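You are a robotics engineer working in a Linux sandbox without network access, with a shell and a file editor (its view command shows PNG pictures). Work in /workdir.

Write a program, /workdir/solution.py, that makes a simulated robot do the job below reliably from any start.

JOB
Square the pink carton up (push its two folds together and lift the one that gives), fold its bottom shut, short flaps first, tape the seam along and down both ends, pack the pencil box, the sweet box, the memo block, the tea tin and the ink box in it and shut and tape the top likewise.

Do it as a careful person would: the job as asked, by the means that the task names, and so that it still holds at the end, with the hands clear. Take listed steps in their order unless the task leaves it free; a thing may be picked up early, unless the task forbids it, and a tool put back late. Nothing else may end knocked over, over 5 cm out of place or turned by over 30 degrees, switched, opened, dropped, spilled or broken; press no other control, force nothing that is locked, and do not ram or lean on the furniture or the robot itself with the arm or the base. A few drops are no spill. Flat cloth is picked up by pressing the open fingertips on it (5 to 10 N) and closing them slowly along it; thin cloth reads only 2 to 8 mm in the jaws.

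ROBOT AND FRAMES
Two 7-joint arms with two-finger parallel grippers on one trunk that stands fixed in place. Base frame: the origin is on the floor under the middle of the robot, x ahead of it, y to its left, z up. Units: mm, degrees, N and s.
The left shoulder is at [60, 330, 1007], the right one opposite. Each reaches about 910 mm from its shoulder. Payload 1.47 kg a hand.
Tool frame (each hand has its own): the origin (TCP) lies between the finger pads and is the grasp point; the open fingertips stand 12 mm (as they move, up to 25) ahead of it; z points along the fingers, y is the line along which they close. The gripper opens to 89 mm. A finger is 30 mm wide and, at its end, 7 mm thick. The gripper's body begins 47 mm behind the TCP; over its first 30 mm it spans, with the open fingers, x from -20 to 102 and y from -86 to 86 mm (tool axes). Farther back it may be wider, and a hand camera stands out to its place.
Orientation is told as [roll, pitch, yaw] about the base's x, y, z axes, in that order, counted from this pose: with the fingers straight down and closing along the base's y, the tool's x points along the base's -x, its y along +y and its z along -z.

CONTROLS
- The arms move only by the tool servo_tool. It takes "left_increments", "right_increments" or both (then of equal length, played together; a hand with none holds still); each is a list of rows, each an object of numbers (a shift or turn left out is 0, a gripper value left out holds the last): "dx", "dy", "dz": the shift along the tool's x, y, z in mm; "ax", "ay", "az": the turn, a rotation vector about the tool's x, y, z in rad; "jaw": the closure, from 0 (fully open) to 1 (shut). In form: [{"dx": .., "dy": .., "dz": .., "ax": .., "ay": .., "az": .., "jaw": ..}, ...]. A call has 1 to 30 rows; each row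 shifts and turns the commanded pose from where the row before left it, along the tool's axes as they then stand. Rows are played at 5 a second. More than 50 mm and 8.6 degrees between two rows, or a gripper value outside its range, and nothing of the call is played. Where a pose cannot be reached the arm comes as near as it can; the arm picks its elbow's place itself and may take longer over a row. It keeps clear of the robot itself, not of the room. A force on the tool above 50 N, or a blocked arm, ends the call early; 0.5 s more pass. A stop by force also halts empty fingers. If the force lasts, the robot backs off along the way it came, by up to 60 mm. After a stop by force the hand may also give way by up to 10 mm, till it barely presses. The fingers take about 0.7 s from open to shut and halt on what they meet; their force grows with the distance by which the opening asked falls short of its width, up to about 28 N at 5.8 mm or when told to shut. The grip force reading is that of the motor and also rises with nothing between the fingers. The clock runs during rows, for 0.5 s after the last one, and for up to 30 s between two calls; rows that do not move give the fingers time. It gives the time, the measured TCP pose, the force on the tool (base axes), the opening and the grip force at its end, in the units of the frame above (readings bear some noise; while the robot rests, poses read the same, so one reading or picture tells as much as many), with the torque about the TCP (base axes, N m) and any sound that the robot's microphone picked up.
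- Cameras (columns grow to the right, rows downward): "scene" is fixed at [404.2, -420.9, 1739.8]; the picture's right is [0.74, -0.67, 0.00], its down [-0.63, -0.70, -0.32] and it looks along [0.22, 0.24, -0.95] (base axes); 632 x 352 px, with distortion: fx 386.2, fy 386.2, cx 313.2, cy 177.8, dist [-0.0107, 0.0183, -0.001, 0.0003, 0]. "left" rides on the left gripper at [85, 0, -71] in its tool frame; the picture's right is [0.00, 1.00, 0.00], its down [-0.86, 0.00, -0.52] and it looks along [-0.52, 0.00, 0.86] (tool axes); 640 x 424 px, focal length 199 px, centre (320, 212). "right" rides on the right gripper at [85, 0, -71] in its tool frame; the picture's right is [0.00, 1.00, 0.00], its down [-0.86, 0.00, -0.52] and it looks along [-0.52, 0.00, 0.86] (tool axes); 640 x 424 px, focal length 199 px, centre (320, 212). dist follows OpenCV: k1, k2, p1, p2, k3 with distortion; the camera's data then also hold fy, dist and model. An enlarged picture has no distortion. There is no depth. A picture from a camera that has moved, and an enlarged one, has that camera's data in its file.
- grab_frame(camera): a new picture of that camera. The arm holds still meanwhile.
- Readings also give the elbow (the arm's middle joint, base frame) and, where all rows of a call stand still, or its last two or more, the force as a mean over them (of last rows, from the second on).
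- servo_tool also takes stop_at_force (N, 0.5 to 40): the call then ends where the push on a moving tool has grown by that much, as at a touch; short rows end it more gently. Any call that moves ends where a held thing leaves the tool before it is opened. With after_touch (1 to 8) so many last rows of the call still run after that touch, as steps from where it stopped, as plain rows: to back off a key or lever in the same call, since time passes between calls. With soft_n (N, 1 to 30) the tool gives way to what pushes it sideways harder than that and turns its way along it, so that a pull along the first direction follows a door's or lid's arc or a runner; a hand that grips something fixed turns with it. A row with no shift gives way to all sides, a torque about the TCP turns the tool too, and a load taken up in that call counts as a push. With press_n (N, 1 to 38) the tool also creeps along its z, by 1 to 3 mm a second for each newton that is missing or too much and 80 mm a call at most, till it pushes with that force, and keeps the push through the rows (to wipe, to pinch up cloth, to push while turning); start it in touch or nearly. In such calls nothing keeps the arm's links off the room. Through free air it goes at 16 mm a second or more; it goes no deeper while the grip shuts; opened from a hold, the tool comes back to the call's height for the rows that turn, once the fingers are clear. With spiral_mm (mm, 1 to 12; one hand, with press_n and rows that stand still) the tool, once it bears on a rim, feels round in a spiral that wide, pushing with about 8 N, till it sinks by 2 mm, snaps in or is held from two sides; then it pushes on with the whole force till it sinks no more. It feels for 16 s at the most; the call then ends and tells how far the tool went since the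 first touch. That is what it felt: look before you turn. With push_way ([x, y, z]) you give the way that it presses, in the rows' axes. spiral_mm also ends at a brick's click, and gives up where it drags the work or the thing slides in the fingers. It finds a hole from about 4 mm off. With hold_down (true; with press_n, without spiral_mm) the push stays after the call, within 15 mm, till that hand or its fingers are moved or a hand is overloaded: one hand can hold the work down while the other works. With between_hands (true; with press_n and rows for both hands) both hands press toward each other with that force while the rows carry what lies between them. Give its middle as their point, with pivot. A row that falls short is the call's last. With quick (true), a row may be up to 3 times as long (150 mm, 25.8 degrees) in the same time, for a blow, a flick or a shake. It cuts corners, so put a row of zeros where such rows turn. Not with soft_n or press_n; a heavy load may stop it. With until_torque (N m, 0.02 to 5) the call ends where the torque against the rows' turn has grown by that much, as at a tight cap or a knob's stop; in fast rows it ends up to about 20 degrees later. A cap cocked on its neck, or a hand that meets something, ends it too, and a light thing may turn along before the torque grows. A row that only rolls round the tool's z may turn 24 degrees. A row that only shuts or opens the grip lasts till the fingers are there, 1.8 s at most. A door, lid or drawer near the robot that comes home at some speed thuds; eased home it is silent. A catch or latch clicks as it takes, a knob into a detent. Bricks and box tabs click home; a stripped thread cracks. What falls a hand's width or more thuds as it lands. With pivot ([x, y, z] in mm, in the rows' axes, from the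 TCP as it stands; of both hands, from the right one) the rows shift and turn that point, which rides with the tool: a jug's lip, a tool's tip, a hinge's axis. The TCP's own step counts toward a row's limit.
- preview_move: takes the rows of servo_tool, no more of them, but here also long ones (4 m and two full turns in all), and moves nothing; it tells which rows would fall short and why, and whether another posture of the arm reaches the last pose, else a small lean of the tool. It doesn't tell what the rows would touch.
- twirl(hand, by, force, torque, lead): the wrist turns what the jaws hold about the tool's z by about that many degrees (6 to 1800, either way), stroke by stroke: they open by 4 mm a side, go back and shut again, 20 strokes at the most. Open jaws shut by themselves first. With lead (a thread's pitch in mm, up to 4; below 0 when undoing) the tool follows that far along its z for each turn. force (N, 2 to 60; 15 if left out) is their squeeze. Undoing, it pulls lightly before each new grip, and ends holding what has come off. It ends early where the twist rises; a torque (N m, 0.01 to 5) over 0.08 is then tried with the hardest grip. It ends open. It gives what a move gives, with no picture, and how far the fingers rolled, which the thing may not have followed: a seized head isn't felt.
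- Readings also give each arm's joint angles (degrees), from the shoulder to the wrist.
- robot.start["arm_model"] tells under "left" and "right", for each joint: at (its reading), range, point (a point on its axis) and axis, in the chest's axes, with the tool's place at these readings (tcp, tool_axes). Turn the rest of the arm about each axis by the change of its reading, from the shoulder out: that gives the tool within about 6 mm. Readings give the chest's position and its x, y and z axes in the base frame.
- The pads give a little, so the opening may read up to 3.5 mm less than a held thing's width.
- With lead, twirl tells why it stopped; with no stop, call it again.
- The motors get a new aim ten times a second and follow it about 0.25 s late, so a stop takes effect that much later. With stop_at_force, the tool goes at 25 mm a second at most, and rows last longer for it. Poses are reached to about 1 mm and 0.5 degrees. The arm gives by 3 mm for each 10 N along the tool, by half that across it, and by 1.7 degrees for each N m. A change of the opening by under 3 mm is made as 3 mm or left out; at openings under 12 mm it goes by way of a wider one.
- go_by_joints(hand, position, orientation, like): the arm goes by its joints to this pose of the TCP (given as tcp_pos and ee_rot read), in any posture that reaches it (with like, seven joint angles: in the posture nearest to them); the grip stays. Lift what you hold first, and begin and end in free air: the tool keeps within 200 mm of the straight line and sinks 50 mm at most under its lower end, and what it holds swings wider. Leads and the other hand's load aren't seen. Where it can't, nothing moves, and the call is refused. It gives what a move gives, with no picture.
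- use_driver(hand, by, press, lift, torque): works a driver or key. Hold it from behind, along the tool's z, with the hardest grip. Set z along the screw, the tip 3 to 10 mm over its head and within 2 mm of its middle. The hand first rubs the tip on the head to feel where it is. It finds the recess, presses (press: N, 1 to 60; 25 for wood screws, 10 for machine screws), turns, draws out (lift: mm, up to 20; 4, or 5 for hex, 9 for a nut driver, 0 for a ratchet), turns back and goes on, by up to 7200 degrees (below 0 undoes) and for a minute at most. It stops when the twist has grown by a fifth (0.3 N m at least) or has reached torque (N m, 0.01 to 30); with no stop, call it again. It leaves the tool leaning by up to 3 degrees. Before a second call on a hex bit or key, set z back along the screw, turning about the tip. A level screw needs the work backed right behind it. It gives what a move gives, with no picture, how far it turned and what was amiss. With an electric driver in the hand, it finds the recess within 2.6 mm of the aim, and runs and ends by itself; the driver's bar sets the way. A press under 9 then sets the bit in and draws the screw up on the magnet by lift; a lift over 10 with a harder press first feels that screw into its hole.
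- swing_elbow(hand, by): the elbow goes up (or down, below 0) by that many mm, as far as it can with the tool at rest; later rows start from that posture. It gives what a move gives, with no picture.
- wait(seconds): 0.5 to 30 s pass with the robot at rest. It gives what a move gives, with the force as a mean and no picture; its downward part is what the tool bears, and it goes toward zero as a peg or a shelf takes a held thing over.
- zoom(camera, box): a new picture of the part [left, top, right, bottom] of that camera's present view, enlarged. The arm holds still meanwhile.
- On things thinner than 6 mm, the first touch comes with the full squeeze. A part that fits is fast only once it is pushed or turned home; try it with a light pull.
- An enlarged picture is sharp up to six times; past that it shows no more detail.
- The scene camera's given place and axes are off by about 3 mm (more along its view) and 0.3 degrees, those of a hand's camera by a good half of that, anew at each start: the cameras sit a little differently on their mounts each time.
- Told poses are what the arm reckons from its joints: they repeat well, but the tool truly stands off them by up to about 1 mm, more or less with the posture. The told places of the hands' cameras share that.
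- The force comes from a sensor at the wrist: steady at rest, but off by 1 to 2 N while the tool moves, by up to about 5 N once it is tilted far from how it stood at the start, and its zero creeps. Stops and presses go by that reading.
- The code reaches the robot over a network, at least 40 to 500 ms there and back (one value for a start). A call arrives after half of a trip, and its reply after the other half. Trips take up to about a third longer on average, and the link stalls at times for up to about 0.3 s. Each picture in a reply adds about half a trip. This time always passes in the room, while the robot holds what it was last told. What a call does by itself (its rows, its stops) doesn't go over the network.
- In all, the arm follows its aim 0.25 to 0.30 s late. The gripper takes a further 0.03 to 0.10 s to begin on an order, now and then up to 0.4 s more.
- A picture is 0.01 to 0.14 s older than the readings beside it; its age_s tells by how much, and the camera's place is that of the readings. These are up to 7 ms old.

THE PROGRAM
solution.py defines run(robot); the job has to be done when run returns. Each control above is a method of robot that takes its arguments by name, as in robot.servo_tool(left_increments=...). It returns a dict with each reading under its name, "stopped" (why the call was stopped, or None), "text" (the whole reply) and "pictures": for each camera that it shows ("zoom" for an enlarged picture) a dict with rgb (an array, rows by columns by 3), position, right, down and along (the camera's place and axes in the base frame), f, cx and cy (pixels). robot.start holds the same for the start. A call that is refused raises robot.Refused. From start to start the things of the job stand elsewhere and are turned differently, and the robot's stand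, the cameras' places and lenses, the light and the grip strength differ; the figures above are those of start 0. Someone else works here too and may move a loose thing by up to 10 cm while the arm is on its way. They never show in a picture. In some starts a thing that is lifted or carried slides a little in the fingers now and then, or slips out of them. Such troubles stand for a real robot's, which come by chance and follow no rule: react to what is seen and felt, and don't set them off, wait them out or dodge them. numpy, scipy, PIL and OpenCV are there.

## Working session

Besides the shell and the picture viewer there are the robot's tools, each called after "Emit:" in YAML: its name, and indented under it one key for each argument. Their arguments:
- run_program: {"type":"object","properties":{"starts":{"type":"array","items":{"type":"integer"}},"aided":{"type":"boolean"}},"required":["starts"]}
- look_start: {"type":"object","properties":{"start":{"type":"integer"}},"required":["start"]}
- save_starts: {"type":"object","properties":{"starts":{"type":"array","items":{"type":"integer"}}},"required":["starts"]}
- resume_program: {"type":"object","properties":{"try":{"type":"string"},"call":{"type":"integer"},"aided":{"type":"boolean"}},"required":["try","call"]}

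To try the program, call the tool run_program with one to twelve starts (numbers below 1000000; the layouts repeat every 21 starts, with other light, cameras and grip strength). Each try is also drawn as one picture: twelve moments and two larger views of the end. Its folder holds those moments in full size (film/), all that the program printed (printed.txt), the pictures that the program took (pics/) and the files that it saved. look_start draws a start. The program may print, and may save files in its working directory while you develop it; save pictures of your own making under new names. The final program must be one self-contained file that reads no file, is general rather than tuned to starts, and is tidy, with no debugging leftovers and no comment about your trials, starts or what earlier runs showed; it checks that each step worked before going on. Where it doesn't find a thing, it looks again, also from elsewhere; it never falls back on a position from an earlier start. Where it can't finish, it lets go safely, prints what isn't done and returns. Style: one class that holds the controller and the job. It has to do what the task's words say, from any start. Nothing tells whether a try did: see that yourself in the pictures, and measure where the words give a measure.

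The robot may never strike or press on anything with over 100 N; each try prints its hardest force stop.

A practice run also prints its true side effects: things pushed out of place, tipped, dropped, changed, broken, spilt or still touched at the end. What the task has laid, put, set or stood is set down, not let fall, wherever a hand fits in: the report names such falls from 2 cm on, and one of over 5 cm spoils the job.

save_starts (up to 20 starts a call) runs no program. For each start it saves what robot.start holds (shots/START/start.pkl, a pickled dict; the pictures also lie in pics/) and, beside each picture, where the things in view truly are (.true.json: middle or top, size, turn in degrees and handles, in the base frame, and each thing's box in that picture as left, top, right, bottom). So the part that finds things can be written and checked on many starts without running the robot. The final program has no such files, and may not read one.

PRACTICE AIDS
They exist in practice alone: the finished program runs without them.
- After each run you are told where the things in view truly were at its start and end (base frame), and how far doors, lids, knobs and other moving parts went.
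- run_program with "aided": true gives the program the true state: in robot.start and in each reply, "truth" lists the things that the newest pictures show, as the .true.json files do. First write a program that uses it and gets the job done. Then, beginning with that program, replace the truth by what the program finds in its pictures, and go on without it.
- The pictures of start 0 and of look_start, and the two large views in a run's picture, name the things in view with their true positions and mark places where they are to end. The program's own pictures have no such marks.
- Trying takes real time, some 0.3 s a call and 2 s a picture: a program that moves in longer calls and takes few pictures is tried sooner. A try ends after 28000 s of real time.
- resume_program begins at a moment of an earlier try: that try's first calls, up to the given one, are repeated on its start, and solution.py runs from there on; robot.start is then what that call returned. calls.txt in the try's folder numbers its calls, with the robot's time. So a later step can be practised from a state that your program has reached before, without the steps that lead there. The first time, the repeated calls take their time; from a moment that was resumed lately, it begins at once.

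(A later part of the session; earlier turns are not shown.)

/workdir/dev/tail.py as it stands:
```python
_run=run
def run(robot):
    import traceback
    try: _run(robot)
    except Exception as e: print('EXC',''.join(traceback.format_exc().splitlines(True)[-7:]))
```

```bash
    def roller_at(self, point, lean, longer=0.0):
        """The pose with the roller at a point, the handle leaning toward the robot's end."""
        travel = -heading(self.yaw)
        head, side = -Z * cos(lean) - travel * sin(lean), np.cross(Z, travel)
        frame = np.column_stack([head, np.cross(side, head), side])
        return self.gun_grip(frame, point - frame @ (ROLLER + longer * X))

    def take_gun(self):
        middle, yaw = self.find_gun()
        grip = self.gun_grip(turned(Z, yaw), middle + GUN_HEIGHT * Z)
        self.move(right=self.rest_pose("right", self.aim["right"][1]), step=45)
        self.jump("right", raised(grip, 140), vec(-15, 10, 0, 130, 0, 60, 0))
        middle, yaw = self.sight_gun(middle, yaw)
        grip = self.gun_grip(turned(Z, yaw), middle + GUN_HEIGHT * Z)
        self.move(right=[raised(grip, 60) + (49,), raised(grip, 35)])
        self.require(not self.move(right=grip, step=5, touch=6), "the fingers met the tape gun")
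        self.require(17 < self.jaws("right", 0) < 27, "the tape gun's handle was missed")
        self.load["right"] = "tape gun"
        self.gun_home = grip
        self.move(right=[raised(grip, 20), raised(grip, 280)], step=22)

    def return_gun(self):
        grip = self.gun_home
        self.move(right=[raised(grip, 280), raised(grip, 20)], step=25)
        self.move(right=raised(grip, -2), step=3, touch=5)
        self.load["right"] = None
        self.jaws("right", 49)
        self.move(right=[raised(grip, 60), raised(grip, 200)])
        pose = self.rest_pose("right")
        self.jump("right", pose, self.best_posture("right", [pose], wide=False)[1])

    def tape(self, level):
        """Run the tape up the far end, along the seam and down the near end, and cut it."""
        self.look_at_box(level, 90, 53)
        self.take_gun()
        top = level + LONG_HINGE + 1.5
        along = heading(self.yaw)
        left = np.cross(Z, along)

        def place(k, across, height):
            return self.centre - k * along + across * left + (top + height) * Z

        # How far the roller stands from the hand is felt on the table.
        aside = vec(*place(-60, -230, 0)[:2], TABLE + ROLLER_RADIUS)
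        self.move(right=[self.roller_at(aside + 170 * Z, 3), self.roller_at(aside + 18 * Z, 3)])
        self.settle("right")
        self.require(self.move(right=self.roller_at(aside - 18 * Z, 3), step=2, touch=2.5),
                     "the tape gun did not touch the table")
        longer = self.pose("right")[0][2] - self.roller_at(aside, 3)[0][2] + 1
        self.move(right=self.roller_at(aside + 60 * Z, 3))
        self.settle("right")

        def gun(k, height, lean, across=0.0):
            return self.roller_at(place(k, across, height), lean, longer)

        astride = leaning(heading(self.yaw - 30), 35, Z)
        beside = leaning(-left, 55, Z)

        def hold(height, opening=62):
            return tip_at(place(50, 0, height), astride, -16, 62) + (opening,)

        def anchor(height, across=58):
            return tip_at(place(10, across, height), beside, -16, 62)

        self.prepare("left", [hold(130)[:2], hold(0)[:2], anchor(50, 90), anchor(0)])
        self.move(left=[hold(130, 80), hold(44, 80)])
        self.move(left=[hold(30, 75), hold(15, 66), hold(0), hold(-13)], step=5)
        self.require(self.force("left")[2] > 8, "the long flaps were missed")
        end = HALF_LONG + 1.5 + ROLLER_RADIUS
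        self.move(right=[gun(-end - 22, -55, 3, -170), gun(-end - 22, -55, 3), gun(-end - 8, -55, 3)])
        self.move(right=gun(7 - end, -55, 3), step=2)
        self.move(right=gun(7 - end, 0, 3), step=4)
        self.move(right=[gun(7 - end, 11, 3), gun(19 - end, 11.5, 3), gun(29 - end, 8.5, 3),
                         gun(-65, 8.5, 8)], step=3.5)
        self.move(left=[hold(30), anchor(50, 90), anchor(15)], step=20)
        self.move(left=anchor(-12), step=3)
        for k, lean, height in ((-20, 18, 8), (25, 30, 7), (65, 42, 5), (95, 52, 4)):
            self.move(right=gun(k, height, lean), step=6, turn=2)
        self.move(right=[gun(end - 12, 3, 55), gun(end - 5, -2, 55), gun(end - 4, -8, 55),
                         gun(end - 6, -16, 55)], step=3)
        self.move(right=gun(end - 6, -55, 55), step=4)
        self.move(right=gun(end - 6, -55, 35), turn=2)
        self.move(right=gun(end + 8, -55, 30), step=3, turn=2)
        self.move(right=[gun(end + 40, -50, 30), gun(end + 30, 0, 25, -170), gun(0, 40, 3, -260)],
                  step=25)
        self.move(left=[anchor(10), anchor(90, 130)], step=15)
        self.return_gun()

    # ----------------------------------------------------------------- packing

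    def pack_one(self, name):
        size, (u, v), hand_v = GOODS[name]
        along = heading(self.yaw)
        left = np.cross(Z, along)
        way = -np.sign(hand_v) * left
        offset = (hand_v - v) * (way @ left)
        floor = 44 if name == "pencil box" else 10
        pose = self.grasp_pose(name, self.centre + u * along + v * left + floor * Z, way, 0, offset)
        over = raised((pose[0] - 0.5 * u * along, pose[1]), 190 - floor)
        beside = (over[0] + 260 * left, over[1])
        if self.pick(name, lambda *_: [beside, over, pose], offset=offset) is None:
            return False
        self.move(left=[raised(self.aim["left"], 60), beside, over], step=30)
        self.move(left=[raised(pose, 75), raised(pose, 25)], step=18)
        self.set_down(pose, size[1] + 7)
        self.packed.append(name)
        self.move(left=[raised(pose, 30), over], step=15)
        self.move(left=beside, step=45)
        return True

    def pack(self):
        self.look_at_box(ON_BOTTOM, 0, 0)
        self.splay_long_flaps()
        self.look_at_box(ON_BOTTOM, 0, -SPLAY)
        self.move(right=self.rest_pose("right"), step=45)
        for name in GOODS:
            self.require(self.pack_one(name), f"the {name} could not be packed")

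    # ----------------------------------------------------------------- the job

    def steps_of_job(self):
        return [
            ("move the goods aside", self.clear_table),
            ("square the carton up", self.square_up),
            ("stand it bottom up", self.stand_bottom_up),
            ("fold the bottom shut", lambda: self.shut(ON_FLAPS, 0)),
            ("tape the bottom", lambda: self.tape(ON_FLAPS)),
            ("turn it upright", self.turn_upright),
            ("pack the goods", self.pack),
            ("fold the top shut", lambda: self.shut(ON_BOTTOM, SPLAY)),
            ("tape the top", lambda: self.tape(ON_BOTTOM)),
        ]

    def work(self):
        self.go_to_rest()
        for _, step in self.steps_of_job():
            step()
        self.watch(self.centre, self.sides())


E
cat > src/tail.py <<'E'
def run(robot):
    CartonPacker(robot).work()
E
grep -n "^MODEL" dev/f0.py | cut -c1-30; sed -n 1,3p dev/f0.py; python3 - <<'E'
import pickle
for n in (0,2,7):
    p=pickle.load(open(f'/workdir/shots/{n}/start.pkl','rb'));print(list(p.keys()));print({k:(v['position'],v['along']) for k,v in p['pictures'].items() if k=='scene'});print(list(p['pictures']['scene'].keys()),list(p['pictures']['left'].keys()))
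E
```

```text
41:MODEL={'left': {'at': [-56.
T0=740.
sin=lambda t:np.sin(np.radians(t));cos=lambda t:np.cos(np.radians(t))
def at(p,R,x=0,z=24,y=0): return (np.asarray(p,float)-R@A(x,y,z),R)
['stopped', 'text', 't', 'left_tcp_pos', 'left_ee_rot', 'left_wrist_force', 'left_torque', 'left_grip_width', 'left_finger_force', 'left_joint angles', 'left_elbow', 'right_tcp_pos', 'right_ee_rot', 'right_wrist_force', 'right_torque', 'right_grip_width', 'right_finger_force', 'right_joint angles', 'right_elbow', 'chest position', 'chest axes', 'pictures', 'arm_model']
{'scene': (array([ 404.2, -420.9, 1739.8]), array([ 0.2169,  0.2407, -0.9461]))}
['position', 'right', 'down', 'along', 'f', 'cx', 'cy', 'fy', 'dist', 'model', 'age_s', 'rgb'] ['position', 'right', 'down', 'along', 'f', 'cx', 'cy', 'age_s', 'rgb']
['stopped', 'text', 't', 'left_tcp_pos', 'left_ee_rot', 'left_wrist_force', 'left_torque', 'left_grip_width', 'left_finger_force', 'left_joint angles', 'left_elbow', 'right_tcp_pos', 'right_ee_rot', 'right_wrist_force', 'right_torque', 'right_grip_width', 'right_finger_force', 'right_joint angles', 'right_elbow', 'chest position', 'chest axes', 'pictures', 'arm_model']
{'scene': (array([ 302.1,   45.7, 2247.1]), array([ 0.2468, -0.0155, -0.969 ]))}
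['position', 'right', 'down', 'along', 'f', 'cx', 'cy', 'fy', 'dist', 'model', 'age_s', 'rgb'] ['position', 'right', 'down', 'along', 'f', 'cx', 'cy', 'age_s', 'rgb']
['stopped', 'text', 't', 'left_tcp_pos', 'left_ee_rot', 'left_wrist_force', 'left_torque', 'left_grip_width', 'left_finger_force', 'left_joint angles', 'left_elbow', 'right_tcp_pos', 'right_ee_rot', 'right_wrist_force', 'right_torque', 'right_grip_width', 'right_finger_force', 'right_joint angles', 'right_elbow', 'chest position', 'chest axes', 'pictures', 'arm_model']
{'scene': (array([ 271. ,  161.3, 1925.1]), array([ 0.3338, -0.1767, -0.9259]))}
['position', 'right', 'down', 'along', 'f', 'cx', 'cy', 'fy', 'dist', 'model', 'age_s', 'rgb'] ['position', 'right', 'down', 'along', 'f', 'cx', 'cy', 'age_s', 'rgb']
```

```bash
cd /workdir; ls; ls src dev
```

```text
__pycache__
dev
g0.png
g1.png
m.png
pics
runs
shots
solution.py
src
start0
dev:
e1.py
e10.py
e11.py
e2.py
e3.py
e4.py
e5.py
e6.py
e7.py
e8.py
e9.py
f0.py
f1.py
g0.py
g1.py
g2.py
g3.py
g4.py
g5.py
iktape.py
lay.py
lib.py
log.sh
mk.sh
mont.py
rect.py
seeds.py
tail.py

src:
ctl.py
head.py
job.py
see.py
tail.py
```

```bash
cd /workdir; cat src/head.py src/ctl.py src/tail.py
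```

```text
"""Square up the pink carton, tape its bottom, pack five goods and tape its top.

Lengths are in mm and angles in degrees.  A pose is (TCP position, tool axes as
columns); a waypoint is a pose, with the wanted opening as an optional third item.
"""
import re

import cv2
import numpy as np
from scipy.optimize import least_squares
from scipy.spatial.transform import Rotation

X, Y, Z = np.eye(3)
SIDE = {"left": 1, "right": -1}
LEVEL_TOOL = np.diag([-1.0, 1.0, -1.0])     # tool axes at roll = pitch = yaw = 0
OPEN = 88.7
TABLE = 740.0

# The carton, between the middles of its boards.
HALF_LONG, HALF_WIDE, FLAP = 106.5, 77.0, 74.0
SHORT_HINGE, LONG_HINGE = 47.0, 51.0        # from the middle of the walls
ON_FLAPS, ON_BOTTOM = 126.0, 52.5           # height of that middle over the table
LEFT_FOLD, RIGHT_FOLD = -105.0, 251.7       # lying flat, from the middle of the front wall

# Where the work is done: both arms reach all round the carton there.
FLAT_SPOT = np.array([630.0, -36.0, TABLE])
BOX_SPOT = np.array([608.0, -48.0, TABLE])
SEAM_YAW = -15.0
SPLAY = 48.0
PARKING = [(540, 420), (670, 420), (540, 550), (670, 550), (600, 680), (730, 680), (790, 450)]

# In packing order: size, place in the carton (along, across) and the hand's place across it.
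# The tall goods stay clear of the arc that the short flaps sweep.
GOODS = {
    "sweet box": ((78, 42, 26), (-31, -31), -37),
    "memo block": ((52, 52, 30), (-27, 41), 39),
    "tea tin": ((54, 54, 38), (20, -38), -38),
    "ink box": ((42, 42, 40), (23, 38), 38),
    "pencil box": ((125, 40, 22), (7, 0), -15),
}

# The tape gun lying on its side: x along the handle to the head, z up, from the handle's middle.
GUN_HEIGHT = 29.0
GUN_GRIP = np.array([40.0, 0.0, 4.0])
GUN_SLANT = 42.0
ROLLER = np.array([234.0, -35.0, 0.0])
ROLLER_RADIUS = 12.0


def vec(*items):
    return np.array(items, float)


def sin(angle):
    return np.sin(np.radians(angle))


def cos(angle):
    return np.cos(np.radians(angle))


def unit(v):
    return np.asarray(v, float) / np.linalg.norm(v)


def heading(angle):
    return vec(cos(angle), sin(angle), 0)


def bearing(v):
    return np.degrees(np.arctan2(v[1], v[0]))


def wrap(angle, period=360):
    return (angle + period / 2) % period - period / 2


def turned(axis, angle):
    return Rotation.from_rotvec(unit(axis) * np.radians(angle)).as_matrix()


def tool_axes(z, x):
    """Axes with the fingers along z and the camera's side as near to x as can be."""
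    z = unit(z)
    x = unit(x - z * (x @ z))
    return np.column_stack([x, np.cross(z, x), z])


def leaning(way, angle, camera):
    """Axes of a hand that points down and, by that angle, along a level way."""
    return tool_axes(-Z * cos(angle) + way * sin(angle), camera)


def tip_at(point, axes, edge=0.0, opening=30.0):
    """The pose that puts the fingertips, or their edge at tool x = edge, at a point."""
    swing = (opening / 2 - 8.2) / 55
    ahead = 25.5 - 55 * (1 - np.sqrt(1 - swing ** 2))
    return point - axes @ vec(edge, 0, ahead), axes


def raised(pose, by):
    return pose[0] + by * Z, pose[1]


def between(start, end, share):
    twist = Rotation.from_matrix(start[1].T @ end[1]).as_rotvec()
    axes = start[1] @ Rotation.from_rotvec(twist * share).as_matrix()
    return start[0] + (end[0] - start[0]) * share, axes


def steps(start, end, step, turn):
    """How many equal steps lead from one pose to another."""
    angle = np.degrees(Rotation.from_matrix(start[1].T @ end[1]).magnitude())
    return max(1, int(np.ceil(max(np.linalg.norm(end[0] - start[0]) / step, angle / turn))))


class CartonPacker:
    """The controller of both arms, the cameras' evaluation and the job itself."""

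    def __init__(self, robot):
        self.robot = robot
        self.state = robot.start
        self.model = robot.start["arm_model"]
        self.aim = {hand: self.pose(hand) for hand in SIDE}
        self.load = {hand: None for hand in SIDE}
        self.goods = {}
        self.packed = []
        self.gun_home = None
        self.centre, self.yaw = BOX_SPOT, -90.0

    # ---------------------------------------------------------------- readings

    def pose(self, hand):
        angles = Rotation.from_euler("xyz", self.state[hand + "_ee_rot"], degrees=True)
        return vec(*self.state[hand + "_tcp_pos"]), angles.as_matrix() @ LEVEL_TOOL

    def force(self, hand):
        return vec(*self.state[hand + "_wrist_force"])

    def opening(self, hand):
        return self.state[hand + "_grip_width"]

    def shoulder(self, hand):
        return vec(60, 330 * SIDE[hand], TABLE)

    @staticmethod
    def require(condition, trouble):
        if not condition:
            raise RuntimeError(trouble)

    # -------------------------------------------------------------- kinematics

    def forward(self, hand, joints):
        """The tool's pose and each joint's point and axis at these joint angles."""
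        model = self.model[hand]
        axes = np.array(model["axis"], float)
        axes /= np.linalg.norm(axes, axis=1, keepdims=True)
        turns = Rotation.from_rotvec(axes * np.radians(joints - model["at"])[:, None]).as_matrix()
        frame, shift = np.eye(3), vec(*self.state["chest position"])
        points, ways = [], []
        for point, axis, turn in zip(np.array(model["point"], float), axes, turns):
            points.append(frame @ point + shift)
            ways.append(frame @ axis)
            shift = shift + frame @ (point - turn @ point)
            frame = frame @ turn
        tool = frame @ model["tcp"] + shift, frame @ np.array(model["tool_axes"]).T
        return tool, np.array(points), np.array(ways)

    def inverse(self, hand, pose, joints, rounds=25):
        """Joint angles near the given ones for a pose, and by how much they miss it."""
        low, high = (np.array(self.model[hand]["range"], float) + [4, -4]).T
        for _ in range(rounds):
            (position, axes), points, ways = self.forward(hand, joints)
            twist = Rotation.from_matrix(pose[1] @ axes.T).as_rotvec()
            error = np.r_[pose[0] - position, 200 * twist]
            miss = np.linalg.norm(error)
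            if miss < 0.5:
                break
            error *= min(1, 100 / miss)
            jacobian = np.vstack([np.cross(ways, position - points).T, 200 * ways.T])
            for _ in range(2):
                gain = np.linalg.solve(jacobian @ jacobian.T + 100 * np.eye(6), error)
                moved = joints + np.degrees(jacobian.T @ gain)
                stuck = (moved < low) | (moved > high)
                if not stuck.any():
                    break
                jacobian[:, stuck] = 0
            joints = np.clip(moved, low, high)
        return joints, miss

    def ease(self, hand, joints, path):
        """How well the arm follows a path from a posture: above 0 it can, 65 is the best."""
        low, high = np.array(self.model[hand]["range"], float).T
        track = [joints]
        for start, end in zip(path, path[1:]):
            count = steps(start, end, 60, 15)
            for k in range(1, count + 1):
                joints, miss = self.inverse(hand, between(start, end, k / count), joints)
                if miss > 1.5:
                    return -miss
                track.append(joints)
        track = np.array(track)
        room = np.minimum(track - low, high - track).min()
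        wrist = max(0, track[:, 5].min(), -track[:, 5].max())
        stretch = max(0, 42 - track[:, 3].min())
        return (min(room, 35) + min(wrist, 30) - 2 * stretch - 0.1 * np.abs(track[:, 2]).max()
                - 0.2 * max(0, -track[:, 1].min() - 30))

    def best_posture(self, hand, path, wide=True):
        """(ease, joint angles at the start) of the posture that suits a path best."""
        uppers = [(10, 10, 0, 100)] + wide * [(-35, 35, 45, 110), (-60, 60, 80, 120)]
        wrists = [(0, 60)] + wide * [(80, 60), (-80, 60), (0, -40)]
        best, tried = (-np.inf, None), []
        for upper in uppers:
            for wrist in wrists:
                for roll in (-110, 0, 110):
                    joints, miss = self.inverse(hand, path[0], vec(*upper, *wrist, roll), 40)
                    if miss > 1 or any(np.abs(joints - old).max() < 20 for old in tried):
                        continue
                    tried.append(joints)
                    ease = self.ease(hand, joints, path)
                    if ease > best[0]:
                        best = ease, joints
        return best

    # ------------------------------------------------------------------ motion

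    def move(self, left=None, right=None, step=35.0, turn=7.0, touch=None):
        """Play the hands' waypoints together; True if the force `touch` ended it early."""
        ways = {hand: way if isinstance(way, list) else [way]
                for hand, way in (("left", left), ("right", right)) if way is not None}
        rows = {hand: [] for hand in ways}
        last = {hand: self.aim[hand] for hand in ways}
        for index in range(max(map(len, ways.values()))):
            goals = {hand: way[min(index, len(way) - 1)] for hand, way in ways.items()}
            count = max(steps(last[hand], goal, step, turn) for hand, goal in goals.items())
            for hand, goal in goals.items():
                rows[hand] += [between(last[hand], goal, k / count) + tuple(goal[2:])
                               for k in range(1, count + 1)]
                last[hand] = goal[:2]
        while any(rows.values()):
            wanted = dict(self.aim)
            stop = self.play({hand: rows[hand][:30] for hand in rows}, touch)
            if not stop:
                rows = {hand: rows[hand][30:] for hand in rows}
            elif "held thing" not in stop:
                self.require(touch, "the hand met something on its way")
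                return True
            else:
                # Empty fingers that spring back from a push also raise this stop.
                self.require(not any(self.lost(hand) for hand in SIDE), "a held thing slipped out")
                found = re.search(r"row (\d+)", stop)
                done = int(found.group(1)) - 1 if found else 0
                rest = {hand: rows[hand][done:] if hand in rows else [wanted[hand]]
                        for hand in SIDE}
                return self.move(step=min(1.5 * step, 45), turn=8.0, touch=touch, **rest)
        return False

    def play(self, poses, touch):
        """One servo call through these poses; returns why it was stopped, if it was."""
        arguments = {"stop_at_force": touch} if touch else {}
        for hand, way in poses.items():
            position, axes = self.aim[hand]
            rows = []
            for goal in way:
                shift = axes.T @ (goal[0] - position)
                twist = Rotation.from_matrix(axes.T @ goal[1]).as_rotvec()
                row = dict(zip(("dx", "dy", "dz", "ax", "ay", "az"), map(float, [*shift, *twist])))
                if len(goal) > 2:
                    row["jaw"] = float(np.clip(1 - goal[2] / OPEN, 0, 1))
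                rows.append(row)
                position, axes = goal[:2]
            arguments[hand + "_increments"] = rows
            self.aim[hand] = position, axes
        self.state = self.robot.servo_tool(**arguments)
        stop = self.state["stopped"]
        for hand in SIDE:
            if stop or f"{hand} hand out of reach" in self.state["text"]:
                short = np.linalg.norm(self.aim[hand][0] - self.pose(hand)[0])
                self.aim[hand] = self.pose(hand)
                self.require(stop or short < 25, f"the {hand} hand cannot reach its aim")
        return stop

    def settle(self, hand):
        """In free air the hand is where it is aimed: drop what stops have added up."""
        self.aim[hand] = self.pose(hand)

    def jaws(self, hand, opening):
        row = {"jaw": float(np.clip(1 - opening / OPEN, 0, 1))}
        self.state = self.robot.servo_tool(**{hand + "_increments": [row]})
        return self.opening(hand)

    def lost(self, hand):
        return self.load[hand] is not None and self.opening(hand) < 12

    def wait(self, seconds):
        self.state = self.robot.wait(seconds=seconds)

    def jump(self, hand, pose, joints):
        angles = Rotation.from_matrix(pose[1] @ LEVEL_TOOL).as_euler("xyz", degrees=True)
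        self.state = self.robot.go_by_joints(hand=hand, position=pose[0].tolist(),
                                             orientation=angles.tolist(), like=joints.tolist())
        self.settle(hand)

    def rest_pose(self, hand, axes=None):
        if axes is None:
            axes = tool_axes(-Z, SIDE[hand] * Y)
        return vec(400, 420 * SIDE[hand], TABLE + 350), axes

    def prepare(self, hand, path):
        """Make sure that the arm can follow a path, changing its posture aside if need be."""
        joints = vec(*self.state[hand + "_joint angles"])
        direct = self.ease(hand, joints, [self.aim[hand]] + path)
        if direct > 42:
            return
        aside = self.rest_pose(hand, path[0][1])
        ease, joints = self.best_posture(hand, [aside] + path)
        self.require(max(ease, direct) > -15 and (joints is not None or direct > 0),
                     f"the {hand} arm cannot follow the way")
        if ease > direct + 8:
            position, axes = self.aim[hand]
            high = vec(*position[:2], max(position[2], TABLE + 250))
            self.move(**{hand: [(high, axes), (aside[0], axes)]}, step=45)
            self.jump(hand, aside, joints)

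    def go_to_rest(self):
        for hand in SIDE:
            pose = self.rest_pose(hand)
            self.jump(hand, pose, self.best_posture(hand, [pose], wide=False)[1])

def run(robot):
    CartonPacker(robot).work()
```

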